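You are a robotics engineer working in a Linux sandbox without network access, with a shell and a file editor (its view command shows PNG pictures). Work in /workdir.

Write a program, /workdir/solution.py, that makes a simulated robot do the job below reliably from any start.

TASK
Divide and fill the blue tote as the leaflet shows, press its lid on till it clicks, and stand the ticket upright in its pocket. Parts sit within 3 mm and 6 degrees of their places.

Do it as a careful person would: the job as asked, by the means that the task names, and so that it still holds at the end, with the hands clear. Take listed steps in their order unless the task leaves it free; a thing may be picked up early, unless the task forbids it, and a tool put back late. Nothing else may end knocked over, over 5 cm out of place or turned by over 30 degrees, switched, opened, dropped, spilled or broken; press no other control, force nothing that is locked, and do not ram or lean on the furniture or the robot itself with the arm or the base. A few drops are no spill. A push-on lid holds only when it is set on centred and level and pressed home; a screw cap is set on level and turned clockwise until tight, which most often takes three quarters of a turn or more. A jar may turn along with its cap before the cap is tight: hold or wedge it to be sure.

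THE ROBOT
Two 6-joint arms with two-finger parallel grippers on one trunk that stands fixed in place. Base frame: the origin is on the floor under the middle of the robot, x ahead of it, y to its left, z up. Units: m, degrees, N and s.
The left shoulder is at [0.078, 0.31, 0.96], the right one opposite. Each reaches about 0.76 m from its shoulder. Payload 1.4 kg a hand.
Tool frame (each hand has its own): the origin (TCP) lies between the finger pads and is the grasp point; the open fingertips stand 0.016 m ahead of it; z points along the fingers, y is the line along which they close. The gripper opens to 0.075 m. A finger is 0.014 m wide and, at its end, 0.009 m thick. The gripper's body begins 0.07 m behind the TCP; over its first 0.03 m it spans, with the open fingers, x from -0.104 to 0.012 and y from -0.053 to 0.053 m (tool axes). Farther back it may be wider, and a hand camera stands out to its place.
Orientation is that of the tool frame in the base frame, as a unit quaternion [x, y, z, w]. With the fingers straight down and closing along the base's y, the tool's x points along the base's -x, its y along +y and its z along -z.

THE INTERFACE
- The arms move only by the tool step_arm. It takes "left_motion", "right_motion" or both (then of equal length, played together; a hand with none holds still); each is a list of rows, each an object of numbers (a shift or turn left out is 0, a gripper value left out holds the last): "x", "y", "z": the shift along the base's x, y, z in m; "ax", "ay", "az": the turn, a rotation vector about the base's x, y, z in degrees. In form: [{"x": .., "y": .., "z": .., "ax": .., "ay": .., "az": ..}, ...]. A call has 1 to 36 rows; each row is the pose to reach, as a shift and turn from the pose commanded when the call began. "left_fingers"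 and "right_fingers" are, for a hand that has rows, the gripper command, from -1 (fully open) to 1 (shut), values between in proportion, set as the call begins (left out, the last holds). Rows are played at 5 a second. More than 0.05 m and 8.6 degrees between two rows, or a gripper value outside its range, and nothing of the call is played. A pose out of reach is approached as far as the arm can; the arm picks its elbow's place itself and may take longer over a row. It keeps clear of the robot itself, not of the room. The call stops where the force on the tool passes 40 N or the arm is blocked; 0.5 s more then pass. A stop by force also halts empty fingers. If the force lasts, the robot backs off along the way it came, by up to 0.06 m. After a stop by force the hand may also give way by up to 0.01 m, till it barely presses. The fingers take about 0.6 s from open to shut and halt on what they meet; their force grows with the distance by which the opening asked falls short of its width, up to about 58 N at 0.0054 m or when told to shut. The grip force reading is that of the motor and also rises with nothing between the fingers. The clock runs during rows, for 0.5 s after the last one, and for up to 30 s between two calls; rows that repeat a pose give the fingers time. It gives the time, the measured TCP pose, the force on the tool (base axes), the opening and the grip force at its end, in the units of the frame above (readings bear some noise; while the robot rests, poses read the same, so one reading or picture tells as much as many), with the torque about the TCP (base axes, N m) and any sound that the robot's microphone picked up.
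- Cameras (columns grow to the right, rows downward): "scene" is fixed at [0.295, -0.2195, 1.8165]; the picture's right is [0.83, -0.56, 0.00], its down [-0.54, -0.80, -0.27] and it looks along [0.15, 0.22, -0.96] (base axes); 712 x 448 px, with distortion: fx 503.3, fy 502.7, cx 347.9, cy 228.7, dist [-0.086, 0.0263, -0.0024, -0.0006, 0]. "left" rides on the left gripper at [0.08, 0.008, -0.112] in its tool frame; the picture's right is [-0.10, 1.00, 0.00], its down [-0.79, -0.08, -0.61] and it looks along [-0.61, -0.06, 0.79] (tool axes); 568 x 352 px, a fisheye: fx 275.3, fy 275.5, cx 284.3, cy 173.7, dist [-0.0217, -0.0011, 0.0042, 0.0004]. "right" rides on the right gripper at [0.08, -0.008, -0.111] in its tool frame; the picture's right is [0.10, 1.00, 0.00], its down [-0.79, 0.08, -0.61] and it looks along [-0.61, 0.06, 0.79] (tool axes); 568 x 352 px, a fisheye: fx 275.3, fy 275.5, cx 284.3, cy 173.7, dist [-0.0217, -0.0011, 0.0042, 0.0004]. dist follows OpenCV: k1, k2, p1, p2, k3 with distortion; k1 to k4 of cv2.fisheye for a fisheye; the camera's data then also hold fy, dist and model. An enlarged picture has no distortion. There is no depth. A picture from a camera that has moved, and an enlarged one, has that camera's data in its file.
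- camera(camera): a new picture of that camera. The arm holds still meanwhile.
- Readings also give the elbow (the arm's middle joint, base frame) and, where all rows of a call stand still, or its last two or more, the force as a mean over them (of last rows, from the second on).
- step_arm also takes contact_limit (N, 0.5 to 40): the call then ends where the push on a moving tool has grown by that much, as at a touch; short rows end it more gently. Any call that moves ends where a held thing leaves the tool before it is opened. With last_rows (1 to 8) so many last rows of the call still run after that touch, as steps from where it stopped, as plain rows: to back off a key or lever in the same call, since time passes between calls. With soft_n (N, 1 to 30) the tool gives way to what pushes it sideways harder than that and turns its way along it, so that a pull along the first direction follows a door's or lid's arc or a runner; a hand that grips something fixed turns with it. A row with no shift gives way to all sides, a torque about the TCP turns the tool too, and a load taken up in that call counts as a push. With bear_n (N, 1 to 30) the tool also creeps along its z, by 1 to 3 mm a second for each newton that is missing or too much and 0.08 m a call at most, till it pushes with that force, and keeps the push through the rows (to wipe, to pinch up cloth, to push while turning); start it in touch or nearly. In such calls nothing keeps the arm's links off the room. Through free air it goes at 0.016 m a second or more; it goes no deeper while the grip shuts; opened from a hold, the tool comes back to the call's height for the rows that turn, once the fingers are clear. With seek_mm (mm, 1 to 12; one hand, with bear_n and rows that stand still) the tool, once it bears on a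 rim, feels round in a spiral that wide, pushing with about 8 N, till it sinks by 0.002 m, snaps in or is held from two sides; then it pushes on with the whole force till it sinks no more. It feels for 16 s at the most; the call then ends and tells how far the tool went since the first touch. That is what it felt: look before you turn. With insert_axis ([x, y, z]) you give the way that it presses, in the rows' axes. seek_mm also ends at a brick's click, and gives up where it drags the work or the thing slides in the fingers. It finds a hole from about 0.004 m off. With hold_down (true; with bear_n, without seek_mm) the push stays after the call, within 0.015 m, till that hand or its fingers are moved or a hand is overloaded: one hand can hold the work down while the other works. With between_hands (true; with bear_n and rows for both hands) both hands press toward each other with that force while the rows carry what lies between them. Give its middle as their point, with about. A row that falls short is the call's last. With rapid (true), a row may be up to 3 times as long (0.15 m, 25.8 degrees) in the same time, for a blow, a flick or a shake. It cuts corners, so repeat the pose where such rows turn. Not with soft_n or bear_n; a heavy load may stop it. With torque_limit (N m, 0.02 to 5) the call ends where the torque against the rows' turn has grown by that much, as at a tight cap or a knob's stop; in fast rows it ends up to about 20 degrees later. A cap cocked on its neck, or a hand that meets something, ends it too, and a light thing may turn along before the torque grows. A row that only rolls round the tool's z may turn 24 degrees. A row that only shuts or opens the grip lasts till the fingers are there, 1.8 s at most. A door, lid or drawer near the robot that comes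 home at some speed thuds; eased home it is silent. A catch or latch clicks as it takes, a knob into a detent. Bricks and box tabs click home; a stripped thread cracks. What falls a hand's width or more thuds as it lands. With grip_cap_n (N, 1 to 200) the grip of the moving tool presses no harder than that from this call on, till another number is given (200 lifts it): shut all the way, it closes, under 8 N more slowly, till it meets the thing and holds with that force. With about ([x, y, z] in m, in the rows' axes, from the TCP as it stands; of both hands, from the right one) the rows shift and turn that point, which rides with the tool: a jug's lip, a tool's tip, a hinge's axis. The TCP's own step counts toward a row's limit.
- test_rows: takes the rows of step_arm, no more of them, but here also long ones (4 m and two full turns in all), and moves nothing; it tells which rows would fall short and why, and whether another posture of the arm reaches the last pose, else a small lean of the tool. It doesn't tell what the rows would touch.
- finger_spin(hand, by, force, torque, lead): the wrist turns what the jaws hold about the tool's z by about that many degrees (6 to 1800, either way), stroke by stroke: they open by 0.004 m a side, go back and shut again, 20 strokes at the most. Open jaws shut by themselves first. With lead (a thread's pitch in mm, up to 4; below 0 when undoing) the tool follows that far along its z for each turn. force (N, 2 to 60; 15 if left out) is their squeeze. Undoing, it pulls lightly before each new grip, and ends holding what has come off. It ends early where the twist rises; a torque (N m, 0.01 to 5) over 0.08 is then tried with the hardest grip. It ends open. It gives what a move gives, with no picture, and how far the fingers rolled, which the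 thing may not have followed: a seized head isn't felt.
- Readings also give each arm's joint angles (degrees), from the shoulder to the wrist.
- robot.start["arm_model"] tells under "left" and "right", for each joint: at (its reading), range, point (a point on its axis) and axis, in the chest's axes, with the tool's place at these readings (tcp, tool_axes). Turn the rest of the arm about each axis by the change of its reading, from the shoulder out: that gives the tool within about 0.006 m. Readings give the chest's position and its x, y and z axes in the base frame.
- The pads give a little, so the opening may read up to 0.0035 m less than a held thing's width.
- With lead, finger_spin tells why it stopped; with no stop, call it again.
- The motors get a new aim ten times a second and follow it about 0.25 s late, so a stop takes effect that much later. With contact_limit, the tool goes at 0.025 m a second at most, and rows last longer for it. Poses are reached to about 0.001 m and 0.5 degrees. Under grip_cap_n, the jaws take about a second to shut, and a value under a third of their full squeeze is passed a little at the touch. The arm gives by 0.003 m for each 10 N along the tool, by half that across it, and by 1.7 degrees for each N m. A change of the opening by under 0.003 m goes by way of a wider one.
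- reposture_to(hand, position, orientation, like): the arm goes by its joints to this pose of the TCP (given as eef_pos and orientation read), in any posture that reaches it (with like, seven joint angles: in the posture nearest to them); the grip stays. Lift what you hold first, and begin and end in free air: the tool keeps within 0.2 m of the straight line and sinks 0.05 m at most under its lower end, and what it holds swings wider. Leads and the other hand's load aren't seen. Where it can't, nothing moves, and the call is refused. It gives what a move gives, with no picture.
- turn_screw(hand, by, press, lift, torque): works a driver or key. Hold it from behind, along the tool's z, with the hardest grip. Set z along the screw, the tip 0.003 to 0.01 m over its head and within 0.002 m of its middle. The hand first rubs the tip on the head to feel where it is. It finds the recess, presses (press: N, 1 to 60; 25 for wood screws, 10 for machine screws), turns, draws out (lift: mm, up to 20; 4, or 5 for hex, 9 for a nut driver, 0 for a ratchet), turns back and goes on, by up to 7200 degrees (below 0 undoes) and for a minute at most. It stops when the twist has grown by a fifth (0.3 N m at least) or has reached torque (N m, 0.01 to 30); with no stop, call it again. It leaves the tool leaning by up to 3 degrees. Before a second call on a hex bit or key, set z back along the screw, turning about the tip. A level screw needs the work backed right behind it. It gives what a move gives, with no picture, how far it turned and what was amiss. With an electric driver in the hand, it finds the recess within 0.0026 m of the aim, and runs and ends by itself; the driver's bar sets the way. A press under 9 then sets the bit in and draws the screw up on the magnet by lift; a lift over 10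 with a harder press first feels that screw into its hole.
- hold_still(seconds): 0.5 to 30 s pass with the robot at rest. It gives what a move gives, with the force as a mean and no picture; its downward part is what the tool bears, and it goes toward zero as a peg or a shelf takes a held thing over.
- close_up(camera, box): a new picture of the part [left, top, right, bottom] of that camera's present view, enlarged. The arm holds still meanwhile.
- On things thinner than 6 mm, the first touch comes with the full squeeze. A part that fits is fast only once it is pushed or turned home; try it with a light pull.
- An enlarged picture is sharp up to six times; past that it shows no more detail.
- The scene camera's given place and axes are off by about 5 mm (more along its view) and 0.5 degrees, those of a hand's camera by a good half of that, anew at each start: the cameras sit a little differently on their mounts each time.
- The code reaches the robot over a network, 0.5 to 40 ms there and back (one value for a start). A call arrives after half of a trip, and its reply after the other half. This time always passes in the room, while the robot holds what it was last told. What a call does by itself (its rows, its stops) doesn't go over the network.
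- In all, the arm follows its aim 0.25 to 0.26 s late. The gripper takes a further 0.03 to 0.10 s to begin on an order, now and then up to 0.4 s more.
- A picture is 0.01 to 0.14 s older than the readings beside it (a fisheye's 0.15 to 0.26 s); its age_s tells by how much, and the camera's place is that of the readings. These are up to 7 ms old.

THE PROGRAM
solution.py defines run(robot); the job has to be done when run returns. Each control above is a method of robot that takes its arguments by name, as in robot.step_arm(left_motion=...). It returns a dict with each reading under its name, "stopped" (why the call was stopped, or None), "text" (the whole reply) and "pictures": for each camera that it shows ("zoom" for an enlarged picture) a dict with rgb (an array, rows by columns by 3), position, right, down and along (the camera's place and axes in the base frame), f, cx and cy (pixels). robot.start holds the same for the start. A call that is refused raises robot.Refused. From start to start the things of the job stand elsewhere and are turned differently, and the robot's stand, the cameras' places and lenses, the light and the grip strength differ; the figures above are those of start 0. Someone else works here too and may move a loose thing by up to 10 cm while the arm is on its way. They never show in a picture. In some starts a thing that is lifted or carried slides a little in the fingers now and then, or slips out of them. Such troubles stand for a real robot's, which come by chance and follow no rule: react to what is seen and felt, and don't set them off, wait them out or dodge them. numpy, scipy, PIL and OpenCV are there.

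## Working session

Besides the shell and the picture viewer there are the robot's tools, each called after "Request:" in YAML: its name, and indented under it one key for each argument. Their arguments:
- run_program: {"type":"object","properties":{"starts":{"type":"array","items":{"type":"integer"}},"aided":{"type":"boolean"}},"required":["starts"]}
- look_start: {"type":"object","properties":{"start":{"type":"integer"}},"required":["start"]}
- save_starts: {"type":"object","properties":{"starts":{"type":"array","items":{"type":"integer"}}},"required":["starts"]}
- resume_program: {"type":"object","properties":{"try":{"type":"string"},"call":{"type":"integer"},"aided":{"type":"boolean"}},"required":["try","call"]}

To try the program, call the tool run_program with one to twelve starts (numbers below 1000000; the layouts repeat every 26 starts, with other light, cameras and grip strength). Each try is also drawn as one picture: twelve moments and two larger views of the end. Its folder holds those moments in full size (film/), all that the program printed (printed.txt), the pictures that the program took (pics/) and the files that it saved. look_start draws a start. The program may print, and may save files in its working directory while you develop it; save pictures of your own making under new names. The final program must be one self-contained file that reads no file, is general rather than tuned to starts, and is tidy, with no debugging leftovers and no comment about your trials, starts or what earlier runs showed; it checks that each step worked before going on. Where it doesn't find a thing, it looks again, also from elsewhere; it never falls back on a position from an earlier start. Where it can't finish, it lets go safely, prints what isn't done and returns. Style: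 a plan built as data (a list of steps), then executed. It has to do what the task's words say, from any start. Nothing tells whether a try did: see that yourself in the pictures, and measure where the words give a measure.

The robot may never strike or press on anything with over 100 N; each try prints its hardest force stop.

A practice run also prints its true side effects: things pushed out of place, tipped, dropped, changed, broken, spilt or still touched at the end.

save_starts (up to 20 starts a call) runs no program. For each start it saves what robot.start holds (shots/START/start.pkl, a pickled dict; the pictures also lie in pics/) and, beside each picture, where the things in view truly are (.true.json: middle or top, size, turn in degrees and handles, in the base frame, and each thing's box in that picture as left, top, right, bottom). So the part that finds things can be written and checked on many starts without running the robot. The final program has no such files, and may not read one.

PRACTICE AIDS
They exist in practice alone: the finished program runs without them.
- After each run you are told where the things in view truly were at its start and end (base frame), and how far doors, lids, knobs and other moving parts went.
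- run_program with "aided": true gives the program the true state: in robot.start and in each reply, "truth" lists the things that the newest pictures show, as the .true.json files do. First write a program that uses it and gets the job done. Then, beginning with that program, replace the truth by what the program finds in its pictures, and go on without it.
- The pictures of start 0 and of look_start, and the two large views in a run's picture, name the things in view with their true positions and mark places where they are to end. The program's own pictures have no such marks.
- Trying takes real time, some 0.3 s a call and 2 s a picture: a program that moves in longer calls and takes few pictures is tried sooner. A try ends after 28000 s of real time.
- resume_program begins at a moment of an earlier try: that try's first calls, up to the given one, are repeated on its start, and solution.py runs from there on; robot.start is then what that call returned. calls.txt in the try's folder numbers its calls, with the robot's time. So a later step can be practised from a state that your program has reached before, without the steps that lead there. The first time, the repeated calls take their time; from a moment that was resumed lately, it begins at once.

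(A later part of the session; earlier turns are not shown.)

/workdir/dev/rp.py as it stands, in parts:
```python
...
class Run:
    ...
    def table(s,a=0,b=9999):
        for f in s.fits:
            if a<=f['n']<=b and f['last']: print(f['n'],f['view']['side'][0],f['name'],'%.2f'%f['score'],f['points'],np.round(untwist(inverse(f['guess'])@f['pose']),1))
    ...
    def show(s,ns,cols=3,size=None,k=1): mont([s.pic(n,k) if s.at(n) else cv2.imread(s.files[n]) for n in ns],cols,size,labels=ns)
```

```bash
cd /workdir/dev; cat src/d_vision* src/e_arm*
```

```text
# ---------------------------------------------------------------- finding things in pictures

def ramp(value, low, high):
    return np.clip((value - low) / (high - low), 0, 1)


def likeness(colour, rgb):
    """How well each pixel suits a thing of that colour, from 0 to 1."""
    red, green, blue = np.moveaxis(rgb, -1, 0)
    bright = np.maximum(np.maximum(red, green), blue)
    scale = bright + 15
    if colour == "blue":
        return ramp((blue - np.maximum(red, green)) / scale, 0.15, 0.35)
    if colour == "red":
        return ramp((red - np.maximum(green, blue)) / scale, 0.25, 0.45)
    if colour == "yellow":
        return ramp((np.minimum(red, green) - blue) / scale, 0.3, 0.45)
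    plain = ramp((bright - np.minimum(np.minimum(red, green), blue)) / scale, 0.35, 0.2)
    if colour == "grey":
        return plain * ramp((blue - red) / scale, -0.18, -0.06) * ramp(bright, 45, 75)
    if colour == "paper":
        return np.maximum(likeness("grey", rgb), ramp((green - np.maximum(red, blue)) / scale, 0.05, 0.2))
    if colour == "black":
        return plain * ramp(bright, 140, 95)
    return np.ones_like(bright)


def edge_strength(step, inside, outside):
    """How much a colour step looks like the border of a thing whose colour lies inside."""
    return step / (step + 10) * inside * (1 - 0.4 * outside)


class View:
    """An enlarged picture of a hand camera, with the part that the hands leave free."""

    def __init__(self, picture, arm, hands):
        self.arm, self.q = arm, arm.q
        self.focal, self.centre = picture["f"], np.array([picture["cx"], picture["cy"]])
        self.rgb = cv2.GaussianBlur(picture["rgb"].astype(np.float32), (0, 0), 0.8)
        self.free = np.zeros(self.rgb.shape[:2], np.uint8)
        self.free[4:-4, 4:-4] = 1
        for hand in hands:
            for piece in hand_pieces(hand.width):
                pixels, depth = self.project(place(hand.pose, piece))
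                if depth.min() > 5:
                    hull = cv2.convexHull(pixels.clip(-1e4, 1e4).astype(np.int32))
                    cv2.fillConvexPoly(self.free, hull, 0)
                    cv2.polylines(self.free, [hull], True, 0, int(4 * self.focal / max(depth.mean(), 120)) + 1)

    @property
    def eye(self):
        return self.arm.eye_at(self.q)

    def project(self, points):
        local = place(inverse(self.eye), points)
        return self.centre + self.focal * local[..., :2] / np.maximum(local[..., 2:], 1), local[..., 2]

    def sample(self, image, pixels, mode=cv2.INTER_LINEAR):
        return cv2.remap(image, pixels.astype(np.float32), None, mode)

    def shows(self, points):
        pixels, depth = self.project(points)
        return (depth > 20) & (self.sample(self.free, pixels[None], cv2.INTER_NEAREST)[0] > 0)

    def search(self, group, floor, area, yaws, cell, count):
        """Likely standing poses of a group within `area`, from the edge of its top face."""
        def lattice(low, high, step):
            return np.stack(np.meshgrid(*map(np.arange, low, high, (step, step)), floor + group[0][0].height), -1)[:, :, 0]

        rough = lattice(*area, 15).reshape(-1, 3)
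        rough = rough[self.shows(rough), :2]
        if len(rough) < 4:
            return []
        grid = lattice(rough.min(0) - 15, rough.max(0) + 15, cell)
        pixels, depth = self.project(grid)
        seen = (depth > 20) & (self.sample(self.free, pixels, cv2.INTER_NEAREST) > 0)
        plan = self.sample(self.rgb, pixels)
        directions = [np.array([np.cos(a), np.sin(a)]) for a in np.arange(16) * np.pi / 8]
        slack = np.ones((3, 3) if len(yaws) > 1 else (1, 1), np.uint8)

        def moved(image, by):
            return cv2.warpAffine(image, np.float32([[1, 0, -by[0]], [0, 1, -by[1]]]), image.shape[1::-1],
                                  borderMode=cv2.BORDER_REPLICATE)

        steps = [np.linalg.norm(moved(plan, way) - moved(plan, -way), axis=2) for way in directions[:8]]
        evidence = {}
        for colour in {shape.colour for shape, _ in group}:
            like = likeness(colour, plan)
            for k, way in enumerate(directions):
                strength = edge_strength(steps[k % 8], moved(like, -way), moved(like, way))
                evidence[colour, k] = np.pad(cv2.dilate(np.where(seen, strength, np.float32(0.15)), slack), 100)
        totals = np.zeros((len(yaws),) + seen.shape, np.float32)
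        rows, columns = seen.shape
        for total, yaw in zip(totals, yaws):
            used = 0
            for shape, pose in group:
                pose = turn("z", yaw) @ pose
                points, normals = shape.top_edge()
                for point, normal in zip(place(pose, points), normals @ pose[:3, :3].T):
                    column, row = np.round(point[:2] / cell).astype(int) + 100
                    total += evidence[shape.colour, round(bearing(normal) / 22.5) % 16][row:row + rows, column:column + columns]
                used += len(points)
            total /= used
        best, found = totals.max(0), []
        for _ in range(count):
            row, column = np.unravel_index(best.argmax(), best.shape)
            if best[row, column] < 0.2:
                break
            found.append((float(best[row, column]), standing(*grid[row, column, :2], floor, yaws[totals[:, row, column].argmax()])))
            cv2.circle(best, (int(column), int(row)), int(20 / cell), 0, -1)
        return found

    def contour(self, group, pose, others):
        """The visible contour of a group: pixels, normals, colours and how the pose moves them."""
        eye = self.eye[:3, 3]
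        bodies = [(shape, pose @ offset) for shape, offset in group] + list(others)
        parts, colours = [], []
        for index, (shape, at) in enumerate(bodies[:len(group)]):
            points, along, outward = shape.outline(place(inverse(at), eye))
            points, along, outward = place(at, points), along @ at[:3, :3].T, outward @ at[:3, :3].T
            keep = self.shows(points) if len(points) else np.zeros(0, bool)
            for other, there in bodies[:index] + bodies[index + 1:]:
                local = inverse(there)
                keep[keep] = ~other.hides(place(local, eye), place(local, points[keep]))
            parts.append(np.stack([points, along, outward])[:, keep])
            colours += [shape.colour] * keep.sum()
        points, along, outward = np.concatenate(parts, axis=1)
        pixels, depth = self.project(points)
        tangent = self.project(points + 0.1 * along)[0] - pixels
        normal = tangent[:, ::-1] * [1, -1] / (np.linalg.norm(tangent, axis=1, keepdims=True) + 1e-12)
        normal *= np.sign(((self.project(points + 0.1 * outward)[0] - pixels) * normal).sum(1))[:, None]
        local = place(inverse(pose), points)
        slope = np.stack([((self.project(place(pose @ twist(step), local))[0] - pixels) * normal).sum(1) / 0.01
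                          for step in 0.01 * np.eye(6)], 1)
        return pixels, normal, np.array(colours), slope, depth

    def edges(self, pixels, normal, colours, reach):
        """The strongest edges along each normal: their offsets in pixels and their strengths."""
        offsets = np.arange(-reach - 3, reach + 4)
        line = pixels[:, None] + offsets[None, :, None] * normal[:, None]
        across = (normal[:, ::-1] * [1, -1])[:, None]
        rgb = sum(self.sample(self.rgb, line + k * across) for k in (-1.5, 0, 1.5)) / 3
        like = np.zeros(rgb.shape[:2], np.float32)
        for colour in set(colours):
            like[colours == colour] = likeness(colour, rgb[colours == colour])
        step = np.linalg.norm(rgb[:, 2:] - rgb[:, :-2], axis=2)
        before, peak, after = step[:, 1:-3], step[:, 2:-2], step[:, 3:-1]
        strength = edge_strength(peak, np.maximum(like[:, 1:-5], like[:, 2:-4]), like[:, 5:-1])
        strength *= (peak >= before) & (peak > after) & (self.sample(self.free, line[:, 3:-3], cv2.INTER_NEAREST) > 0)
        exact = offsets[3:-3] + 0.5 * (before - after) / np.minimum(before - 2 * peak + after, -1e-6)
        best = np.argsort(-strength, axis=1)[:, :6]
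        return np.take_along_axis(exact, best, 1), np.take_along_axis(strength, best, 1)

    def fit(self, group, guess, spread, others=()):
        """Match a group's contour to the picture, from a guess with the given standard deviations."""
        random = np.random.default_rng(0)
        pose, prior = guess, np.diag(1 / np.square(np.array(spread, float)))
        scatter = np.linalg.inv(prior)
        for stage in range(4):
            pixels, normal, colours, slope, depth = self.contour(group, pose, others)
            if len(pixels) < 20:
                return Match(guess, prior, 0.0, len(pixels))
            blur = np.sqrt(((slope @ scatter) * slope).sum(1))
            offsets, strengths = self.edges(pixels, normal, colours, int(np.clip(2.5 * np.percentile(blur, 90), 4, 90)))
            away = untwist(inverse(guess) @ pose)
            change = np.zeros(6)
            if stage < 2:
                some = slice(None, None, len(pixels) // 150 + 1)
                for _ in range(3):
                    width = np.maximum(0.4 * np.sqrt(((slope[some] @ scatter) * slope[some]).sum(1)), 1.2)[:, None]
                    trials = np.vstack([change, random.multivariate_normal(change, scatter, 400)])
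                    miss = ((trials @ slope[some].T)[..., None] - offsets[some]) / width
                    merit = (strengths[some] / (1 + miss**2)).max(2).mean(1)
                    merit -= 0.004 * (((trials + away) @ prior) * (trials + away)).sum(1)
                    elite = trials[np.argsort(-merit)[:12]]
                    scatter = 0.2 * scatter + 0.6 * np.cov(elite.T)
                    change = elite[:3].mean(0)
            unit = np.maximum(0.25 * self.focal / depth, 0.8)
            for width in (3, 2, 1.5, 1, 1) if stage else ():
                miss = offsets - (slope @ change)[:, None]
                merit = strengths / (1 + (miss / (width * unit[:, None]))**2)**2
                pick = np.arange(len(pixels)), merit.argmax(1)
                weight = merit[pick] / (1.5 * unit)**2
                information = slope.T @ (weight[:, None] * slope) + prior
                change += np.linalg.solve(information, slope.T @ (weight * miss[pick]) - prior @ (away + change))
            pose = pose @ twist(change)
            if stage:
                scatter = 9 * np.linalg.inv(information)
        return Match(pose, information, float(np.minimum(merit[pick] / 0.4, 1).mean()), len(pixels))


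class Match:
    """A fitted pose, its information matrix, and the share of its contour points that lie on edges."""

    def __init__(self, pose, information, score, points):
        self.pose, self.information, self.score, self.points = pose, information, score, points
        self.merit = score * points / (points + 100)

    def flipped(self):
        signs = np.array([-1, -1, 1, -1, -1, 1])
        return Match(self.pose @ turn("z", 180), self.information * np.outer(signs, signs), self.score, self.points)


# ---------------------------------------------------------------- moving the arms

OPEN = 75.0
ROW_SHIFT, ROW_TURN = 42.0, 7.5
RUN_UP = np.array([1.5, 0, 2.0, 0, 2.0, 2.5])
SLACK = np.array([0, 1.1, 1.1, 0.9, 0, 0])


def joints_of(reply, side):
    return np.delete(reply[side + "_joint angles"], 2)


class Arm:
    """One arm. Its poses are those that the camera calibration takes for the true ones."""

    def __init__(self, robot, side):
        self.robot, self.side, self.sign = robot, side, 1 if side == "left" else -1
        self.lens = robot.start["pictures"][side]
        self.offset = np.zeros(6)
        self.read(robot.start)
        self.aim = forward(self.sign, self.q)
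        camera = shift(*1000 * np.array(self.lens["position"]))
        camera[:3, :3] = Rotation.from_matrix(np.transpose([self.lens[k] for k in ("right", "down", "along")])).as_matrix()
        tool = shift(*1000 * np.array(robot.start[side + "_eef_pos"]))
        tool[:3, :3] = Rotation.from_quat(robot.start[side + "_orientation"]).as_matrix()
        self.mount = self.nominal_mount = inverse(tool) @ camera
        self.target = self.pose

    def read(self, reply):
        self.reply, self.q = reply, joints_of(reply, self.side)
        self.width = 1000 * reply[self.side + "_width"]

    @property
    def pose(self):
        return forward(self.sign, self.q + self.offset)

    def eye_at(self, q):
        return forward(self.sign, q + self.offset) @ self.mount

    def joints(self, pose):
        return backward(self.sign, pose) - self.offset

    def margin(self, pose):
        """How many degrees the nearest joint stays from the end of its range."""
        q = self.joints(pose)
        return min((q - JOINT_LOW).min(), (JOINT_HIGH - q).min())

    def radial(self, point):
        return bearing(point[:3] - arm_base(self.sign))

    def within_reach(self, pose):
        """The pose, drawn towards the shoulder as far as the elbow needs."""
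        way = turn("z", self.radial(pose[:, 3]))[:3, 0]
        for _ in range(100):
            q = self.joints(pose)
            if q[2] < JOINT_LOW[2]:
                pose = shift(*-3 * way) @ pose
            elif q[3] > JOINT_HIGH[3] - 2:
                pose = shift(*-2 * way[:2], -2) @ pose
            else:
                break
        return pose

    def play(self, path, width=None, **options):
        """Send a list of joint positions as rows; tell why the robot stopped, if it did."""
        poses = [forward(self.sign, q) for q in path]
        if width is not None:
            options[self.side + "_fingers"] = float(np.clip(1 - 2 * width / OPEN, -1, 1))
        for first in range(0, len(poses), 20):
            rows = [dict(zip(("x", "y", "z", "ax", "ay", "az"),
                             map(float, np.r_[(pose - self.aim)[:3, 3] / 1000, untwist(pose @ inverse(self.aim))[3:]])))
                    for pose in poses[first:first + 20]]
            self.read(self.robot.step_arm(**{self.side + "_motion": rows}, **options))
            self.aim = poses[first + len(rows) - 1]
            if self.reply["stopped"] or "commanded pose now" in self.reply["text"]:
                self.aim, self.target = forward(self.sign, self.q), self.pose
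                return self.reply["stopped"] or "fell short"
        return None

    def rows_to(self, start, end, step=ROW_SHIFT):
        """Joint positions from `start` to `end`, evenly spaced, the height changing evenly too."""
        heights = forward(self.sign, start)[2, 3], forward(self.sign, end)[2, 3]
        for count in itertools.count(1):
            poses = [forward(self.sign, q) for q in np.linspace(start, end, count + 1)]
            moves = np.array([untwist(inverse(a) @ b) for a, b in zip(poses, poses[1:])])
            if np.linalg.norm(moves[:, :3], axis=1).max() <= step and np.linalg.norm(moves[:, 3:], axis=1).max() <= ROW_TURN:
                break
        return [backward(self.sign, shift(z=max(0, z - pose[2, 3])) @ pose)
                for pose, z in zip(poses, np.linspace(*heights, count + 1))][1:-1] + [end]

    def move(self, *poses, step=ROW_SHIFT, rest=0, **options):
        """Go through the poses, pausing for a row at each corner and for `rest` rows at the end."""
        path = [backward(self.sign, self.aim)]
        for pose in poses:
            path += self.rows_to(path[-1], self.joints(pose), step)
            path.append(path[-1])
        self.target = poses[-1]
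        return self.play(path[1:-1] + path[-1:] * rest, **options)

    def settle(self, pose, rise=30, **options):
        """Come down on a pose with every joint running its usual way, so that friction repeats."""
        end, above = self.joints(pose), self.joints(self.within_reach(shift(z=rise) @ pose))
        outside = np.maximum(above - RUN_UP * np.where(end - above > -0.3, 1, -1), JOINT_LOW - 2)
        path = [backward(self.sign, self.aim)]
        if self.target[2, 3] < pose[2, 3] + rise - 5:
            lifted = self.within_reach(shift(z=pose[2, 3] + rise - self.target[2, 3]) @ self.target)
            path += self.rows_to(path[-1], self.joints(lifted))
            path.append(path[-1])
        path += self.rows_to(path[-1], outside) + [outside, (outside + above) / 2, above]
        path += self.rows_to(above, end, 11) + [end, end]
        self.target = pose
        stopped = self.play(path[1:], **options)
        if not stopped and np.linalg.norm((self.pose - pose)[:3, 3]) < 25:
            miss = untwist(inverse(self.aim) @ forward(self.sign, self.q))
            trust = np.clip(abs(miss) / [3, 3, 3, 1.2, 1.2, 1.2], 0.3, 0.8)
            self.aim = self.aim @ twist(trust * miss)
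        return stopped

    def lift(self, height, **options):
        """Rise straight up: the joints first take up their slack, so that they all start together."""
        start = self.joints(self.target)
        self.target = self.within_reach(shift(z=height) @ self.target)
        low = self.joints(self.within_reach(shift(z=min(height, 25)) @ forward(self.sign, start + self.offset)))
        slack = SLACK * np.clip((low - start) / 0.5, -1, 1)
        path = [start] + self.rows_to(start, low, 9) + self.rows_to(low, self.joints(self.target), 25)
        return self.play([backward(self.sign, self.aim)] + [q + slack for q in path + path[-1:]], **options)

    def pressing(self, pose, depth):
        """The joint positions that make the springy arm push straight down at a pose."""
        q = self.joints(pose)
        lever = np.array([forward(self.sign, q + step)[2, 3] - forward(self.sign, q)[2, 3] for step in np.eye(6)])
        return q - depth * lever / (lever @ lever)

    def grip(self, width):
        return self.play([backward(self.sign, self.aim)] * 3, width)

    def photograph(self, points):
        """An enlarged picture that holds the given points, as far as the camera sees them."""
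        local = place(inverse(self.eye_at(self.q)), points)
        off_axis = np.hypot(local[:, 0], local[:, 1]) + 1e-9
        pixels = local[:, :2] * (self.lens["f"] * np.arctan2(off_axis, local[:, 2]) / off_axis)[:, None]
        pixels += self.lens["cx"], self.lens["cy"]
        low, high = pixels.min(0).clip([60, 0], [440, 190]), pixels.max(0).clip([120, 60], [508, 260])
        box = [int(v) for v in np.r_[low, np.maximum(high, low + 60)]]
        return self.robot.close_up(camera=self.side, box=box)["pictures"]["zoom"]

    def viewpoint(self, point, distance, heading, tilt, lean=0.0):
        """The tool pose from which the camera sees a point well clear of the fingers."""
        pose = pointing(heading, tilt, lean)
        return shift(*(point[:3] - place(pose @ self.mount, distance * np.array([0, -0.29, 0.96])))) @ pose
```

```bash
cd /workdir/dev; cat src/f_world* src/g_scene*
```

```text
# ---------------------------------------------------------------- what stands where

class Thing:
    """A thing that stands by itself, or is fixed to a base: the rack, the tote or an arm."""

    def __init__(self, shape, pose, base=None):
        self.shape, self.name = shape, shape.name
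        self.put(pose, base)

    def put(self, pose, base=None):
        self.base, self.local = base, pose if base is None else inverse(base.pose) @ pose

    @property
    def pose(self):
        return self.local if self.base is None else self.base.pose @ self.local

    @property
    def position(self):
        return self.pose[:3, 3]


def alone(shape):
    return [(shape, np.eye(4))]


def levelled(pose, floor):
    return standing(*pose[:2, 3], floor, bearing(pose[:, 0]))


def apart(first, second):
    return np.hypot(*(first - second)[:2, 3])


def calibrate(sightings):
    """Set the arms' joint offsets and camera mounts so that the sightings agree and stand level.

    A sighting is a view, the match found in it, the thing seen and the height it stands on.
    """
    arms = list({view.arm: 0 for view, _, _, _ in sightings})
    floors = {thing: floor for _, _, thing, floor in sightings}
    starts = {thing: levelled(thing.pose, floor) for thing, floor in floors.items()}
    play = np.array([0.25, 0.12, 0.12, 0.12, 0.15, 0.15])
    seen = []
    for view, match, thing, _ in sightings:
        relative = inverse(view.eye) @ match.pose
        sway = np.transpose([untwist(inverse(match.pose) @ view.arm.eye_at(view.q + step) @ relative) for step in np.diag(play)])
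        noise = 4 * np.linalg.inv(match.information) + sway @ sway.T + np.diag([0.3, 0.3, 0.3, 0.1, 0.1, 0.1])**2
        seen.append((view, relative, thing, np.linalg.inv(np.linalg.cholesky(noise))))
    spread = np.r_[np.tile([1.5] * 6 + [2.0] * 3 + [0.3] * 3, len(arms)),
                   np.ravel([[50, 50, 1.5, 0.8, 0.8, 20] if thing.shape is TOTE else [50, 50, 0.3, 0.1, 0.1, 20] for thing in starts])]

    def residuals(scaled):
        values = (scaled * spread).reshape(-1, 6)
        for arm, offset, mount in zip(arms, values[0::2], values[1::2]):
            arm.offset, arm.mount = offset, arm.nominal_mount @ twist(mount)
        poses = {thing: start @ twist(value) for (thing, start), value in zip(starts.items(), values[2 * len(arms):])}
        errors = [weight @ untwist(inverse(poses[thing]) @ view.eye @ relative) for view, relative, thing, weight in seen]
        for thing, pose in poses.items():
            thing.put(pose)
        return np.concatenate([error / (1 + error @ error / 25)**0.25 for error in errors] + [scaled])

    return residuals(least_squares(residuals, np.zeros(len(spread)), max_nfev=15).x)


AREA = np.array([[180.0, -520.0], [860.0, 580.0]])
ROUGH, NEAR, CLOSE = (5, 5, 10, 2.5, 2.5, 3), (6, 6, 4, 1, 1, 3), (2, 2, 2, 0.7, 0.7, 1)
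RACK_FLOOR = TABLE + 6
RACKED = [(SHORT, 38), (SHORT, 76), (LONG, -38), (LONG, 0), (TICKET, -76)]
TUBES = SLEEVE, FERRULE, SPACER
ALL_ROUND = (0, 0, 290), (60, 15, 290), (0, 38, 320), (-60, 15, 290)


class Trouble(Exception):
    """A step didn't go as it should."""


def around(point, size, height=30):
    return point[:3] + np.array(list(itertools.product((-size, size), (-size, size), (0, height))))


class Scene:
    """The two arms and what they have seen of the things on the table."""

    def __init__(self, robot):
        self.left, self.right = self.arms = Arm(robot, "left"), Arm(robot, "right")
        self.tote = self.lid = self.rack = None
        self.things = []

    def view(self, arm, points):
        return View(arm.photograph(points), arm, self.arms)

    def group(self, thing):
        """The shapes by which a thing is found, the one that gives the top face first."""
        if thing is self.rack:
            return [(part.shape, part.local) for part in self.things if part.base is thing]
        return alone(thing.shape)

    def others(self, thing):
        return [(other.shape, other.pose) for other in self.things
                if other is not thing and not (thing is self.rack and other.base is thing)]

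    def park(self, arm):
        parked = shift(280, 380 * arm.sign, 1010) @ pointing(0)
        if apart(arm.target, parked) > 1:
            arm.move(arm.within_reach(shift(z=max(0, 930 - arm.target[2, 3])) @ arm.target), parked)

    def call(self, arm):
        """Make room for an arm."""
        self.park(self.right if arm is self.left else self.left)

    def sweep(self, arm, sideways=200):
        """Pictures of an arm's half of the table from above."""
        views = []
        self.call(arm)
        for x, z, tilt, near, far in (240, 1125, 2, 230, 520), (270, 1190, 22, 430, 800):
            pose = pointing(0, tilt)
            pose = shift(*np.array([x, sideways * arm.sign, z]) - (pose @ arm.mount)[:3, 3]) @ pose
            arm.settle(arm.within_reach(pose), rise=5, width=0)
            for sides in (-80, 260), (170, 520):
                views.append(self.view(arm, list(itertools.product((near, far), np.multiply(sides, arm.sign), [770]))))
        return views

    def circle(self, arm, point, sides, size=95):
        """Pictures of a point from several sides, each given as a swing, a tilt and a distance."""
        views = []
        self.call(arm)
        for swing, tilt, distance in sides:
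            pose = arm.within_reach(arm.viewpoint(point, distance, arm.radial(point) + swing, tilt))
            if arm.margin(pose) >= 0 and pose[2, 3] > 880 and np.hypot(*(pose[:3, 3] - arm_base(arm.sign))[:2]) > 170:
                arm.settle(pose, rise=15, width=0)
                views.append(self.view(arm, around(point, size)))
        return views

    def spot(self, views, group, floor, area=AREA, others=(), spread=ROUGH):
        """Every place where the views may show a group, as (view, match), the best first."""
        shape, found = group[0][0], []
        if shape in TUBES:
            yaws, cell, count = [0], 1.5, 5
        else:
            yaws, cell, count = np.arange(0, 180 if shape in (TOTE, LID) else 360, 5), 2.5, 2
        for view in views:
            for strength, pose in view.search(group, floor, area, yaws, cell, count):
                for flip in ((0, 180) if shape is TOTE else (0,)) if strength > 0.25 else ():
                    found.append((view, view.fit(group, pose @ turn("z", flip), spread, others)))
        return sorted((pair for pair in found if pair[1].score > 0.4), key=lambda pair: -pair[1].merit)

    def confirm(self, views, thing, floor):
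        """The sightings of the tote or the lid, turned the way that most of the views favour."""
        found = self.spot(views, alone(thing.shape), floor, thing.position[:2] + [[-120], [120]], self.others(thing))
        found = [(view, match) for view, match in found
                 if match.score > 0.72 and match.points > 200 and apart(match.pose, thing.pose) < 50]
        if not found:
            raise Trouble(f"the {thing.name} isn't seen clearly")
        folds = 1 if thing.shape is TOTE else 2

        def turned(match, lead):
            return wrap(bearing(match.pose[:, 0]) - bearing(lead.pose[:, 0]))

        best = max(([(view, match) for view, match in found if abs(wrap(folds * turned(match, lead))) < 10 * folds]
                    for _, lead in found), key=lambda agreeing: sum(match.score for _, match in agreeing))
        thing.put(best[0][1].pose)
        return [(view, match.flipped() if abs(turned(match, best[0][1])) > 90 else match, thing, floor) for view, match in best]

    def note_tubes(self, views):
        """Take the standing tubes from the views, forgetting those noted before."""
        self.things = [thing for thing in self.things if thing.shape not in TUBES or thing.base]
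        bodies = self.others(None)
        found = [(match.merit + 0.1 * (shape is SLEEVE), shape, view, match) for shape in TUBES
                 for view, match in self.spot(views, alone(shape), TABLE, AREA, bodies, (3, 3, 4, 1.5, 1.5, 0.01))
                 if match.points > 110 and min(body.distance(place(inverse(pose), [match.pose[:3, 3] + [0, 0, 10]]))[0]
                                               for body, pose in bodies) > 8]
        found.sort(key=lambda entry: -entry[0])
        while found:
            same = [entry for entry in found if apart(entry[3].pose, found[0][3].pose) < 28]
            found = [entry for entry in found if entry not in same]
            shape = max(TUBES, key=lambda shape: sum(merit**3 for merit, kind, _, _ in same if kind is shape))
            if sum(thing.shape is shape for thing in self.things) < 3:
                poses = [match.pose for _, kind, _, match in same if kind is shape]
                self.things.append(Thing(shape, standing(*np.median(poses, 0)[:2, 3], TABLE)))

    def survey(self, sideways=200):
        """Find every thing, and calibrate the arms on the tote and the lid."""
        views = self.sweep(self.left, sideways) + self.sweep(self.right, sideways)
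        pairs = [(tote, lid) for (_, tote), (_, lid) in itertools.product(
            self.spot(views, alone(TOTE), MAT), self.spot(views, alone(LID), TABLE)) if apart(tote.pose, lid.pose) > 115]
        if not pairs:
            raise Trouble("the tote and its lid aren't in sight")
        tote, lid = max(pairs, key=lambda pair: pair[0].merit + pair[1].merit)
        self.tote, self.lid = self.things = [Thing(TOTE, levelled(tote.pose, MAT)), Thing(LID, levelled(lid.pose, TABLE))]
        close = []
        for arm in self.right, self.left:
            close += self.circle(arm, self.lid.position, [(0, 25, 300)]) + self.circle(arm, self.tote.position, ALL_ROUND)
        calibrate(self.confirm(views + close, self.tote, MAT) + self.confirm(views + close, self.lid, TABLE))
        racks = self.spot(views, [(shape, shift(y=y)) for shape, y in RACKED], RACK_FLOOR, AREA, self.others(None))
        if not racks:
            raise Trouble("the rack with the dividers isn't in sight")
        self.rack = Thing(RACK, levelled(racks[0][1].pose, RACK_FLOOR))
        self.things += [self.rack] + [Thing(shape, self.rack.pose @ shift(y=y), self.rack) for shape, y in RACKED]
        self.note_tubes(views)
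```

```bash
cd /workdir/dev; cat src/h_plan* src/i_work*; cat x12.py
```

```text
# ---------------------------------------------------------------- choosing grips

class Hold:
    """Where the tool sits on a thing, how wide the thing is there, and how far the fingers open for it."""

    def __init__(self, pose, width, opening, cost=0.0):
        self.pose, self.width, self.opening, self.cost = pose, width, opening, cost


def tip_at(x, y, z, heading, tilt):
    """The tool pose that puts the middle of the fingertips at a point."""
    return shift(x, y, z) @ pointing(heading, tilt) @ shift(z=-16)


def holds(shape):
    if shape in TUBES:
        return [Hold(tip_at(3 * np.sin(np.radians(tilt)), 0, 46 + 3 * np.sin(np.radians(tilt)), 0, tilt),
                     2 * shape.radius, 2 * shape.radius + 22, abs(tilt - 22) / 25) for tilt in range(22, 60, 6)]
    if shape is LID:
        return [Hold(tip_at(0, 0, 40, 90, tilt), 64, OPEN, abs(tilt - 28) / 25) for tilt in range(22, 56, 6)]
    if shape is TOTE:
        return [Hold(shift(x, y) @ turn("z", heading + flip) @ tip_at(-6, 0, 30, 0, 0), 3, 24)
                for x, y, heading in ((0, 56, 0), (64.5, -5.5, 90), (-64.5, -5.5, 90)) for flip in (0, 180)]
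    middle, depth = {LONG: (0, 15), SHORT: (-5.5, 12), TICKET: (0, 9)}[shape]
    return [Hold(shift(middle) @ turn("z", flip) @ tip_at(-7 + tilt / 5, 0, shape.height - depth, 0, tilt), 3, 24, abs(tilt - 10) / 25)
            for flip in (0, 180) for tilt in range(-20, 50, 10)]


def symmetries(shape):
    return [turn("z", angle) for angle in range(0, 360, 15 if shape in TUBES else 180 if shape in (LONG, LID) else 360)]


class Grip:
    """A way of taking a thing to a goal."""

    def __init__(self, cost, arm, thing, hold, start, end):
        self.cost, self.arm, self.thing, self.hold, self.start, self.end = cost, arm, thing, hold, start, end


def effort(arm, pose, width, obstacles):
    """How awkward a tool pose is: infinite where it is out of reach or touches something."""
    margin = min(arm.margin(pose), arm.margin(shift(z=20) @ pose))
    if margin < 0:
        return np.inf
    points = place(pose, hand_points(width))
    points = points[points[:, 2] < 830]
    room = min([points[:, 2].min() - TABLE - 5, 14] + [shape.distance(place(inverse(at), points)).min()
                                                      for shape, at in obstacles if apart(at, pose) < 260])
    return 6 / (margin + 4) + 16 / (room + 3) + abs(arm.joints(pose)[5]) / 150 if room > 1.5 else np.inf


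def best_grip(arms, thing, goal, obstacles):
    """The easiest way for one of the arms to take a thing to a goal."""
    grips = []
    for arm, hold in itertools.product(arms, holds(thing.shape)):
        turns = symmetries(thing.shape)
        picks = [effort(arm, thing.pose @ way @ hold.pose, hold.opening, obstacles) for way in turns]
        puts = [effort(arm, goal @ way @ hold.pose, hold.width + 3, obstacles) for way in turns] if min(picks) < np.inf else picks
        grips.append(Grip(hold.cost + min(picks) + min(puts), arm, thing, hold, turns[np.argmin(picks)], turns[np.argmin(puts)]))
    return min(grips, key=lambda grip: grip.cost)


# ---------------------------------------------------------------- handling things

SURE = {TOTE: 0.6, LID: 0.6, RACK: 0.45, LONG: 0.5, SHORT: 0.5, TICKET: 0.35, SLEEVE: 0.45, FERRULE: 0.4, SPACER: 0.4}
IN_HAND = (2, 1, 2, 1, 2, 1), (5, 2, 6, 2, 8, 2)


def corners(thing, margin=14):
    shape = thing.shape
    low, high = ([-shape.radius] * 2 + [0], [shape.radius] * 2 + [60]) if shape in TUBES else (shape.low.min(0), shape.high.max(0))
    return place(thing.pose, list(itertools.product(*zip(np.subtract(low, margin), np.add(high, margin)))))


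class Worker(Scene):
    """Picks things up and sets them down, looking before each touch."""

    def refit(self, view, thing, *spreads):
        """Update a thing from a view, trying the spreads in turn; tell whether it was seen."""
        for spread in spreads:
            match = view.fit(self.group(thing), thing.pose, spread, self.others(thing))
            if match.score > SURE[thing.shape]:
                thing.put(match.pose, thing.base)
                return True
        return False

    def find(self, arm, thing):
        """Look for a standing thing that isn't where it was, from one side after another."""
        floor = {TOTE: MAT, RACK: RACK_FLOOR}.get(thing.shape, TABLE)
        apart_from = [other for other in self.things if other is not thing and other.base is None]
        for side in ALL_ROUND:
            views = self.circle(arm, thing.position, [side], 170)
            area = thing.position[:2] + [[-200], [200]]
            for _, match in self.spot(views, self.group(thing), floor, area, [(other.shape, other.pose) for other in apart_from]):
                if match.score > SURE[thing.shape] + 0.05 and all(apart(match.pose, other.pose) > 25 for other in apart_from):
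                    same = min(symmetries(thing.shape), key=lambda way: abs(untwist(inverse(thing.pose) @ match.pose @ way)[5]))
                    thing.put(match.pose @ same if thing is self.tote else levelled(match.pose @ same, floor))
                    return
        raise Trouble(f"the {thing.name} can't be found")

    def hover(self, arm, stand, target, heights, tolerance, held=None, width=0):
        """Bring the tool over `target()`, which depends on `stand`, till the camera sees it there."""
        stage = 0
        for _ in range(8):
            lift = shift(z=heights[stage])
            arm.settle(arm.within_reach(lift @ target()), 35, width=width if stage else 0)
            view = self.view(arm, np.vstack([corners(thing) for thing in (stand, held) if thing]))
            if held and not self.refit(view, held, *IN_HAND):
                raise Trouble(f"the {held.name} isn't seen in the fingers")
            if not self.refit(view, stand, NEAR):
                self.find(arm, stand)
                stage = 0
                continue
            point = held.local if held else shift(z=16)
            error = untwist(inverse(arm.within_reach(lift @ target()) @ point) @ arm.pose @ point)
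            off = apart(arm.within_reach(lift @ target()) @ point, arm.pose @ point)
            note("hover", stand.name, error)
            if stage and off < tolerance and np.abs(error[3:]).max() < 1.5 * tolerance:
                return
            stage = int(off < 15)

    def fetch(self, grip):
        """Line the fingers up over a thing and grip it."""
        arm, thing, hold = grip.arm, grip.thing, grip.hold
        thing.put(thing.pose @ grip.start, thing.base)
        self.call(arm)
        self.hover(arm, thing.base or thing, lambda: thing.pose @ hold.pose, (60, 28), 2.0, width=hold.opening)
        arm.move(thing.pose @ hold.pose, step=10, rest=2)
        note("down", untwist(inverse(arm.target) @ arm.pose))
        arm.grip(0)
        if not hold.width - 4 < arm.width < hold.width + 2:
            raise Trouble(f"the fingers missed the {thing.name}")
        thing.put(thing.pose, arm)
        thing.local[1, 3] = 0 if thing.shape is not TOTE else thing.local[1, 3]

    def release(self, arm, thing, gap):
        arm.grip(arm.width + gap)
        thing.put(thing.pose)
        arm.lift(70)
        note("lift", arm.q - arm.joints(arm.target), (arm.pose - arm.target)[:3, 3])

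    def turn_tote(self, yaw):
        """Turn the empty tote on its spot, in as many goes as the wrist needs."""
        arm, tote = self.left, self.tote
        for _ in range(5):
            angle = wrap(yaw - bearing(tote.pose[:, 0]))
            if abs(angle) < 12:
                return
            angles = np.linspace(0, angle, int(abs(angle) / 6) + 2)

            def sweep(hold):
                poses = [levelled(tote.pose, tote.position[2]) @ turn("z", angle) @ hold.pose for angle in angles]
                return list(itertools.takewhile(lambda pose: min(arm.margin(pose), arm.margin(shift(z=25) @ pose)) > 3, poses))

            def ease(hold):
                return len(sweep(hold)) - effort(arm, tote.pose @ hold.pose, hold.opening, self.others(tote))

            hold = max(holds(TOTE), key=ease)
            self.fetch(Grip(0, arm, tote, hold, np.eye(4), np.eye(4)))
            poses = sweep(hold)
            arm.lift(20)
            note("lift", arm.q - arm.joints(arm.target), (arm.pose - arm.target)[:3, 3])
            arm.play([arm.joints(shift(z=24) @ pose) for pose in poses])
            arm.move(shift(z=-3) @ poses[-1], step=9, rest=2)
            self.release(arm, tote, 14)
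            if not self.refit(self.view(arm, corners(tote)), tote, ROUGH):
                self.find(arm, tote)

    def offset(self, thing, goal):
        return untwist(inverse(self.tote.pose @ goal) @ thing.pose)

    def lower(self, arm, thing, goal, path):
        """Lower a held thing along (x, y, z) steps from its goal; tell the height that it got to."""
        poses = [self.tote.pose @ goal @ shift(*step) @ inverse(thing.local) for step in path]
        arm.play([arm.joints(pose) for pose in poses + poses[-1:] * 2])
        arm.target = poses[-1]
        note("lower", path[-1][2], self.offset(thing, goal), arm.reply[arm.side + "_ft_force"])
        return self.offset(thing, goal)[2]

    def line_up(self, arm, thing, goal, heights, tolerance=1.0):
        self.hover(arm, self.tote, lambda: self.tote.pose @ goal @ inverse(thing.local), heights, tolerance, thing)

    def take(self, shape, goal):
        """Pick up the handiest loose thing of a shape; return the arm, the thing and its goal."""
        grip = min((best_grip(self.arms, thing, self.tote.pose @ goal, self.others(thing))
                    for thing in self.things if thing.shape is shape and thing.base is not self.tote), key=lambda grip: grip.cost)
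        if grip.cost == np.inf:
            raise Trouble(f"no {shape.name} is within reach")
        note("TAKE", shape.name, grip.arm.side, round(180 - tilt_of(grip.hold.pose)), round(grip.cost, 1))
        self.fetch(grip)
        grip.arm.lift(85)
        return grip.arm, grip.thing, goal @ grip.end

    def slot_divider(self, shape, goal):
        """A divider comes down a little to one end, and slides along the rim till that end drops in too."""
        arm, thing, goal = self.take(shape, goal)
        outward = (inverse(self.tote.pose @ goal) @ turn("z", arm.radial(self.tote.position)))[:2, :2]
        along, inward = np.array([np.sign(outward[0] @ [1, -1]), 0]), np.array([0, -outward[1, 0]])
        slide = (-1.2, 0, 43), (-1.2, 0.5, 38.5), (0.3, 1, 37.5), (1.8, 1, 36.5), (1.8, 0.5, 33), (0.6, 0, 30)
        for bias in 0, -0.6, 0.6, -1.2, 1.2, 0:
            self.line_up(arm, thing, goal @ shift(*(bias - 1.2) * along), (62, 49))
            if self.lower(arm, thing, goal, [(*(bias + x) * along + y * inward, z) for x, y, z in slide]) < 36.5:
                height = self.lower(arm, thing, goal, [(0, 0, z) for z in (24, 18, 12, 6, 0, -2)])
                if height < 10:
                    break
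            arm.lift(55 - self.offset(thing, goal)[2])
        else:
            raise Trouble(f"the {thing.name} doesn't go into its slots")
        if height > 2:
            self.lower(arm, thing, goal, [(0, 0, -2 - height)])
        self.release(arm, thing, 8)
        thing.put(self.tote.pose @ goal, self.tote)

    def stand_tube(self, shape, goal):
        arm, thing, goal = self.take(shape, goal)
        for _ in range(5):
            self.line_up(arm, thing, goal, (75, 50))
            if self.lower(arm, thing, goal, [(0, 0, z) for z in (43, 36, 29)]) < 34.5:
                break
            arm.lift(30)
        else:
            raise Trouble(f"the {thing.name} doesn't go into its cell")
        self.lower(arm, thing, goal, [(0, 0, z) for z in (22, 15, 8, 3, -0.5)])
        self.release(arm, thing, 5)
        thing.put(self.tote.pose @ goal, self.tote)
        view = self.view(arm, corners(self.tote))
        note("PLACED", self.refit(view, self.tote, NEAR), self.refit(view, thing, (3, 3, 0.5, 0.3, 0.3, 0.01)), self.offset(thing, goal))
def main(robot):
    w=Worker(robot); w.survey(); w.turn_tote(w.left.radial(w.tote.position)-15)
    for sh,g in [(LONG,shift(0,y,3)) for y in(13,-24)]+[(SHORT,standing(x,0,3,90)) for x in(-21.5,21.5)]: w.slot_divider(sh,g)
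    for sh,y in zip(TUBES,(34.5,-5.5,-40)):
        for x in(0,-43,43): w.stand_tube(sh,shift(x,y,3))
    a,t,g=w.take(LID,shift(z=33)); w.line_up(a,t,g,(48,20))
    for z in (12,6,0):
        w.lower(a,t,g,[(0,0,z+3),(0,0,z)]); v=w.view(a,corners(w.tote)); note('LID',w.refit(v,t,*IN_HAND),w.refit(v,w.tote,CLOSE),w.offset(t,g))
    a.grip(OPEN); t.put(t.pose); a.lift(60); v=w.view(a,corners(w.tote)); note('LID',w.refit(v,t,NEAR),w.refit(v,w.tote,CLOSE),w.offset(t,g))
    T=lambda: t.pose@shift(z=54)@turn('z',a.radial(t.position)-bearing(t.pose[:,0]))@tip_at(0,0,0,0,10)
    w.hover(a,t,T,(40,15),1.5); a.move(T(),step=5,rest=2)
    for d in (5,10,15,20,25,30,40):
        a.play([a.pressing(T(),d)]*3); note('PRESS',d,(a.pose-T())[:3,3],a.reply[a.side+'_ft_force'])
        if 'click' in a.reply['text']: print(a.reply['text'][-300:]); break
    a.play([a.joints(T())]*2); a.lift(60); v=w.view(a,corners(w.tote)); note('LID',w.refit(v,t,NEAR),w.refit(v,w.tote,CLOSE),w.offset(t,g)); save(w)
    w.circle(w.right,w.tote.position,[(0,40,260)])
```

```bash
cd /workdir/dev; cat devtail.py rp.py t17.py ed.py; ls ../runs | tail -8; ls ../runs/019_start14 | head -20; grep -n "PLACED\|LID\|PRESS\|TAKE" ../runs/019_start14/notes.txt; tail -12 ../runs/019_start3/notes.txt
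```

```text
# ---------------------------------------------------------------- development only
import pickle, time, traceback
np.set_printoptions(suppress=True, linewidth=200, precision=1)
SHAPES = {s.name: s for s in (TOTE, LID, RACK, LONG, SHORT, TICKET) + TUBES}
class Proxy:
    def __init__(self, robot): self.robot, self.start, self.Refused, self.n, self.last, self.calls = robot, robot.start, robot.Refused, 0, robot.start, []
    def __getattr__(self, name):
        def call(**k):
            r = getattr(self.robot, name)(**k); self.n += 1
            if name != 'close_up':
                self.last = r; self.calls.append((self.n, {a: b for a, b in r.items() if a not in ('pictures', 'truth')}))
                tail = r['text'].split('\n')[0]
                if r['stopped'] or 'commanded pose now' in r['text'] or any(w in r['text'] for w in ('click', 'thud', 'heard', 'sound')):
                    print('  #%d' % self.n, r['stopped'], [l[:150] for l in r['text'].split('\n') if any(w in l for w in ('click', 'thud', 'heard', 'sound', 'short'))])
            else: self.truth = r.get('truth')
            return r
        return call
FITS = []
NOTES = open('notes.txt', 'w')
def note(*a):
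    print('#%d' % PROXY.n, *a, file=NOTES, flush=True)
    if a[0] in LOUD: print('#%d' % PROXY.n, *a)
LOUD = ('LID', 'PRESS', 'TROUBLE')
_init, _fit = View.__init__, View.fit
def init(self, picture, arm, hands):
    _init(self, picture, arm, hands); self.n = PROXY.n; self.truth = PROXY.truth
    self.rec = dict(n=self.n, side=arm.side, q=arm.q, f=self.focal, c=self.centre, hands=[(h.width, h.pose) for h in hands], truth=self.truth, offset=arm.offset, mount=arm.mount)
def fit(self, group, guess, spread, others=()):
    m = _fit(self, group, guess, spread, others)
    FITS.append(dict(view=self.rec, offset=self.arm.offset, mount=self.arm.mount, group=[(s.name, p) for s, p in group], guess=guess, spread=spread, others=[(s.name, p) for s, p in others], pose=m.pose, score=m.score, points=m.points, info=m.information, last=self.n == PROXY.n))
    return m
View.__init__, View.fit = init, fit
def save(w, extra=None):
    ix = lambda b: None if b is None else b.side if isinstance(b, Arm) else w.things.index(b)
    pickle.dump(dict(arms=[{k: v for k, v in a.__dict__.items() if k not in ('robot', 'reply', 'lens')} for a in w.arms], lens=[{k: v for k, v in a.lens.items() if k != 'rgb'} for a in w.arms],
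                     things=[(t.name, t.local, ix(t.base)) for t in w.things], extra=extra, n=PROXY.n), open('state%03d.pkl' % PROXY.n, 'wb'))
def restore(cls, robot, path):
    d = pickle.load(open(path, 'rb')); w = cls.__new__(cls); w.arms = []
    for a, lens in zip(d['arms'], d['lens']):
        arm = Arm.__new__(Arm); arm.__dict__.update(a); arm.robot, arm.lens, arm.reply = robot, lens, robot.start; w.arms.append(arm)
    w.left, w.right = w.arms; w.things = []
    for n, local, _ in d['things']: t = Thing(SHAPES[n], local); w.things.append(t)
    for t, (_, _, b) in zip(w.things, d['things']): t.base = None if b is None else getattr(w, b) if isinstance(b, str) else w.things[b]
    w.tote, w.lid, w.rack = [[t for t in w.things if t.shape is s][0] for s in (TOTE, LID, RACK)]; PROXY.n = d['n']
    return w, d['extra']
def run(robot):
    global PROXY
    PROXY = Proxy(robot); t0 = time.time()
    try: main(PROXY)
    except Exception: traceback.print_exc(limit=-3, file=__import__('sys').stdout)
    finally: pickle.dump((FITS, PROXY.calls), open('log.pkl', 'wb')); print('calls', PROXY.n, 'time', PROXY.last['time'])
from dv import *
SH={s.name:s for s in (TOTE,LID,RACK,LONG,SHORT,TICKET)+TUBES}
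NM={'tote':'blue tote','lid':'tote lid','long divider':'long divider','short divider':'short divider','ticket':'batch ticket','red sleeve':'anodised grip sleeve','chrome ferrule':'grooved chrome ferrule','black tube':'blacked spacer tube'}
class H:
    def __init__(s,w,p): s.width,s.pose=w,p
class Run:
    def __init__(s,name):
        s.dir=sorted(glob.glob('/workdir/runs/%s*'%name))[-1]; s.fits,c=pickle.load(open(s.dir+'/log.pkl','rb')); s.calls=dict(c)
        first=min(s.calls); zs=[n for n in range(first-3,max(max(s.calls),s.fits[-1]['view']['n'])+9) if n not in s.calls and (n>first or any(f['view']['n']==n for f in s.fits))]; s.files=dict(zip(zs,sorted(glob.glob(s.dir+'/pics/*zoom.png'))))
        for f in s.fits: f['n']=f['view']['n']; f['G']=[(SH[n],p) for n,p in f['group']]; f['O']=[(SH[n],p) for n,p in f['others']]; f['name']=f['group'][0][0] if len(f['group'])==1 else 'rack'
    def view(s,f):
        r=f['view']; a=RecArm(r['side'],f['mount']); a.offset=f['offset']; a.q=r['q']
        raw=cv2.imread(s.files[r['n']])[...,::-1]
        off,a.offset,a.mount=a.offset,r['offset'],r['mount']
        v=View(dict(rgb=raw,f=r['f'],cx=r['c'][0],cy=r['c'][1]),a,[H(*h) for h in r['hands']]); v.raw=raw; a.offset,a.mount=off,f['mount']; return v
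    def at(s,n): return [f for f in s.fits if f['n']==n]
    def pic(s,n,k=1,last=9):
        F=s.at(n)[-last:]; v=s.view(F[0]); im=overlay(v,[],k)
        for j,f in enumerate(F):
            for u in v.contour(f['G'],f['pose'],f['O'])[0]: cv2.circle(im,tuple(np.round(((u+.5)*k-.5)*8).astype(int)),6,[(0,255,0),(0,255,255),(0,0,255)][j%3],-1,cv2.LINE_AA,3)
        return im
    def table(s,a=0,b=9999):
        for f in s.fits:
            if a<=f['n']<=b and f['last']: print(f['n'],f['view']['side'][0],f['name'],'%.2f'%f['score'],f['points'],np.round(untwist(inverse(f['guess'])@f['pose']),1))
    def truth(s,n,name): return [(np.round(np.array(t['centre'])*1e3).astype(int).tolist(),t['yaw']) for t in s.at(n)[0]['view']['truth'] or [] if t['name']==NM[name]]
    def show(s,ns,cols=3,size=None,k=1): mont([s.pic(n,k) if s.at(n) else cv2.imread(s.files[n]) for n in ns],cols,size,labels=ns)
from t16 import *
class PA(Arm):
    def __init__(s,side): s.side=side; s.sign=1 if side=='left' else -1; s.offset=np.zeros(6); s.mount=MOUNT[side]
def truthscene(s):
    L=layout(s); sc=Scene.__new__(Scene); sc.left,sc.right=sc.arms=PA('left'),PA('right')
    sc.tote=Thing(TOTE,tpose(L['blue tote'][0])); sc.lid=Thing(LID,tpose(L['tote lid'][0])); sc.rack=Thing(RACK,tpose(L['batch ticket'][0])@shift(y=76))
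    sc.things=[sc.tote,sc.lid,sc.rack]+[Thing(sh,sc.rack.pose@shift(y=y),sc.rack) for sh,y in RACKED]+[Thing(sh,levelled(tpose(t),TABLE)) for sh in TUBES for t in L[NM[sh]]]
    return sc
GOALS=[(LONG,shift(0,y,3)) for y in(13,-24)]+[(SHORT,standing(x,0,3,90)) for x in(-21.5,21.5)]+[(sh,shift(x,y,3)) for sh,y in zip(TUBES,(34.5,-5.5,-40)) for x in(0,-43,43)]+[(LID,shift(z=35))]
if __name__=='__main__':
  for s in map(int,sys.argv[1:]):
    sc=truthscene(s); t0=time.time(); sc.tote.put(standing(*sc.tote.position,sc.left.radial(sc.tote.position)-15)); o=''
    for sh,g in GOALS:
        G=min((best_grip(sc.arms,t,sc.tote.pose@g,sc.others(t)) for t in sc.things if t.shape is sh and t.base is not sc.tote),key=lambda G:G.cost)
        G.thing.put(sc.tote.pose@g,sc.tote); o+=' %s%s%2.0f:%-4.1f'%(sh.name[0].upper(),G.arm.side[0],180-tilt_of(G.hold.pose),G.cost) if G.cost<99 else ' %s--------'%sh.name[0].upper()
    print('%2d'%s,o,'%.0fs'%(time.time()-t0))
def sub(f,a,b):
    p='/workdir/dev/src/'+f; s=open(p).read(); assert s.count(a)==1,(f,a[:60],s.count(a)); open(p,'w').write(s.replace(a,b))
014_start2
015_start2
016_start2
017_start2
018_start3
018_start7
019_start14
019_start3
calls.txt
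film
film.png
log.pkl
notes.txt
pics
printed.txt
solution.py
state350.pkl
6:#47 TAKE long divider left 10 3.0
15:#62 TAKE long divider left 10 3.0
28:#85 TAKE short divider left 10 4.6
38:#102 TAKE short divider left 10 4.6
49:#123 TAKE red sleeve right 22 2.8
61:#146 PLACED True True [-0.3  0.4 -0.1 -0.   0.1  0. ]
62:#146 TAKE red sleeve left 22 3.7
76:#174 PLACED True True [-1.8 -0.5 -0.1 -0.  -0.   0. ]
77:#174 TAKE red sleeve right 22 3.9
89:#198 PLACED True True [-1.1  1.3 -0.   0.1  0.   0. ]
90:#198 TAKE chrome ferrule right 22 2.9
99:#215 PLACED True True [ 1.4  0.5  0.2 -0.  -0.   0. ]
100:#215 TAKE chrome ferrule right 40 5.0
109:#233 PLACED True True [ 1.2  2.2  0.3 -0.  -0.1  0. ]
110:#233 TAKE chrome ferrule right 22 4.2
119:#249 PLACED True True [-2.5 -0.5  0.1  0.  -0.1 -0. ]
120:#249 TAKE black tube right 22 2.9
131:#269 PLACED True True [-2.2  0.3  0.2  0.  -0.1 -0. ]
132:#269 TAKE black tube right 22 3.6
144:#293 PLACED True True [-0.7 -0.4  0.3  0.1 -0.1 -0. ]
145:#293 TAKE black tube right 22 3.9
154:#309 PLACED True True [-0.   0.3  0.3 -0.1 -0.1 -0. ]
155:#309 TAKE lid right 28 3.2
164:#326 LID True True [-0.2  0.6 12.4  0.1 -0.2 -0. ]
166:#328 LID True True [-0.3  0.6  7.2 -0.1 -0.3 -0. ]
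168:#330 LID True True [-0.3  1.   4.9  0.1 -0.3 -0. ]
169:#333 LID True False [-0.   0.8  5.1 -0.8 -0.  -0.1]
173:#341 PRESS 5 [0.8 1.2 2.3] [1.8, 0.5, 7.5]
174:#342 PRESS 10 [0.9 1.1 2.4] [-0.1, -0.9, 8.4]
175:#343 PRESS 15 [0.6 1.2 2. ] [-0.9, -0.2, 8.9]
176:#344 PRESS 20 [-0.2  1.1  1.3] [-0.1, -1.4, 9.9]
177:#345 PRESS 25 [-0.   1.6  1.3] [0.2, -0.5, 12.3]
178:#346 PRESS 30 [0.1 0.7 0.8] [0.0, 0.5, 15.0]
179:#347 PRESS 40 [ 0.3  0.4 -0.7] [1.1, 0.9, 17.7]
180:#350 LID True False [ 0.1  0.3  3.9 -1.   0.3  0.1]
#155 hover tote [ 0.3 -0.2 -2.4  0.1  0.4 -0. ]
#156 lower 30 [ 3.3 -0.3 31.7  0.3 -0.4  0. ] [0.4, 0.5, 1.9]
#157 lower -2 [ 3.2 -1.5  7.6  0.  -0.4  0. ] [-0.9, 0.3, 4.6]
#158 lower -9.5527057151819 [ 3.7 -2.1  4.  -0.1 -0.8  0. ] [-1.6, 0.5, 6.4]
#160 lift [-0.1  0.2 -0.4  0.4  0.6 -0.2] [1.7 2.2 0.6]
#160 TAKE red sleeve right 22 2.8
#163 hover red sleeve [-6.7  1.4 -3.5 -0.2 -0.   0.1]
#165 hover red sleeve [-1.6 -2.3 -1.3 -0.1 -0.1  0.1]
#167 hover red sleeve [-4.1 -0.5 -2.9  0.  -0.5  0.1]
#169 hover red sleeve [ 0.5 -0.2  2.   0.  -0.1 -0.2]
#170 down [-0.7 -0.2  0.9  0.  -0.1 -0.1]
#175 hover tote [ 0.2  0.6 -5.3 -0.4  3.5  0. ]
```

```bash
cd /workdir/dev; cat > a.py <<'E'
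from rp import *
r=Run('019_start3'); r.table(169,180); print(r.calls[171]['right_width'], r.calls[172]['right_width'])
r.show([169,175,177],3)
E
python3 a.py && echo OK; cat ../runs/019_start14/printed.txt | tail -40
```

```text
169 r red sleeve 0.78 166 [-0.   0.2  0.3 -0.  -0.  -0. ]
175 r red sleeve 0.49 114 [ 0.1  0.6  0.1 -0.5  1.  -0. ]
175 r tote 0.98 178 [-2.1 -4.9 -1.4  1.7  0.1 -0.1]
177 r red sleeve 0.43 116 [-0.  -0.1 -0.2 -0.2  0.1 -0. ]
177 r red sleeve 0.42 114 [ 0.  -0.2  0.1  0.  -1.1 -0. ]
0.034 0.034
OK
#326 LID True True [-0.2  0.6 12.4  0.1 -0.2 -0. ]
#328 LID True True [-0.3  0.6  7.2 -0.1 -0.3 -0. ]
#330 LID True True [-0.3  1.   4.9  0.1 -0.3 -0. ]
#333 LID True False [-0.   0.8  5.1 -0.8 -0.  -0.1]
#341 PRESS 5 [0.8 1.2 2.3] [1.8, 0.5, 7.5]
#342 PRESS 10 [0.9 1.1 2.4] [-0.1, -0.9, 8.4]
#343 PRESS 15 [0.6 1.2 2. ] [-0.9, -0.2, 8.9]
#344 PRESS 20 [-0.2  1.1  1.3] [-0.1, -1.4, 9.9]
#345 PRESS 25 [-0.   1.6  1.3] [0.2, -0.5, 12.3]
#346 PRESS 30 [0.1 0.7 0.8] [0.0, 0.5, 15.0]
  #347 None ['heard: snap']
#347 PRESS 40 [ 0.3  0.4 -0.7] [1.1, 0.9, 17.7]
#350 LID True False [ 0.1  0.3  3.9 -1.   0.3  0.1]
calls 350 time 636.7
```

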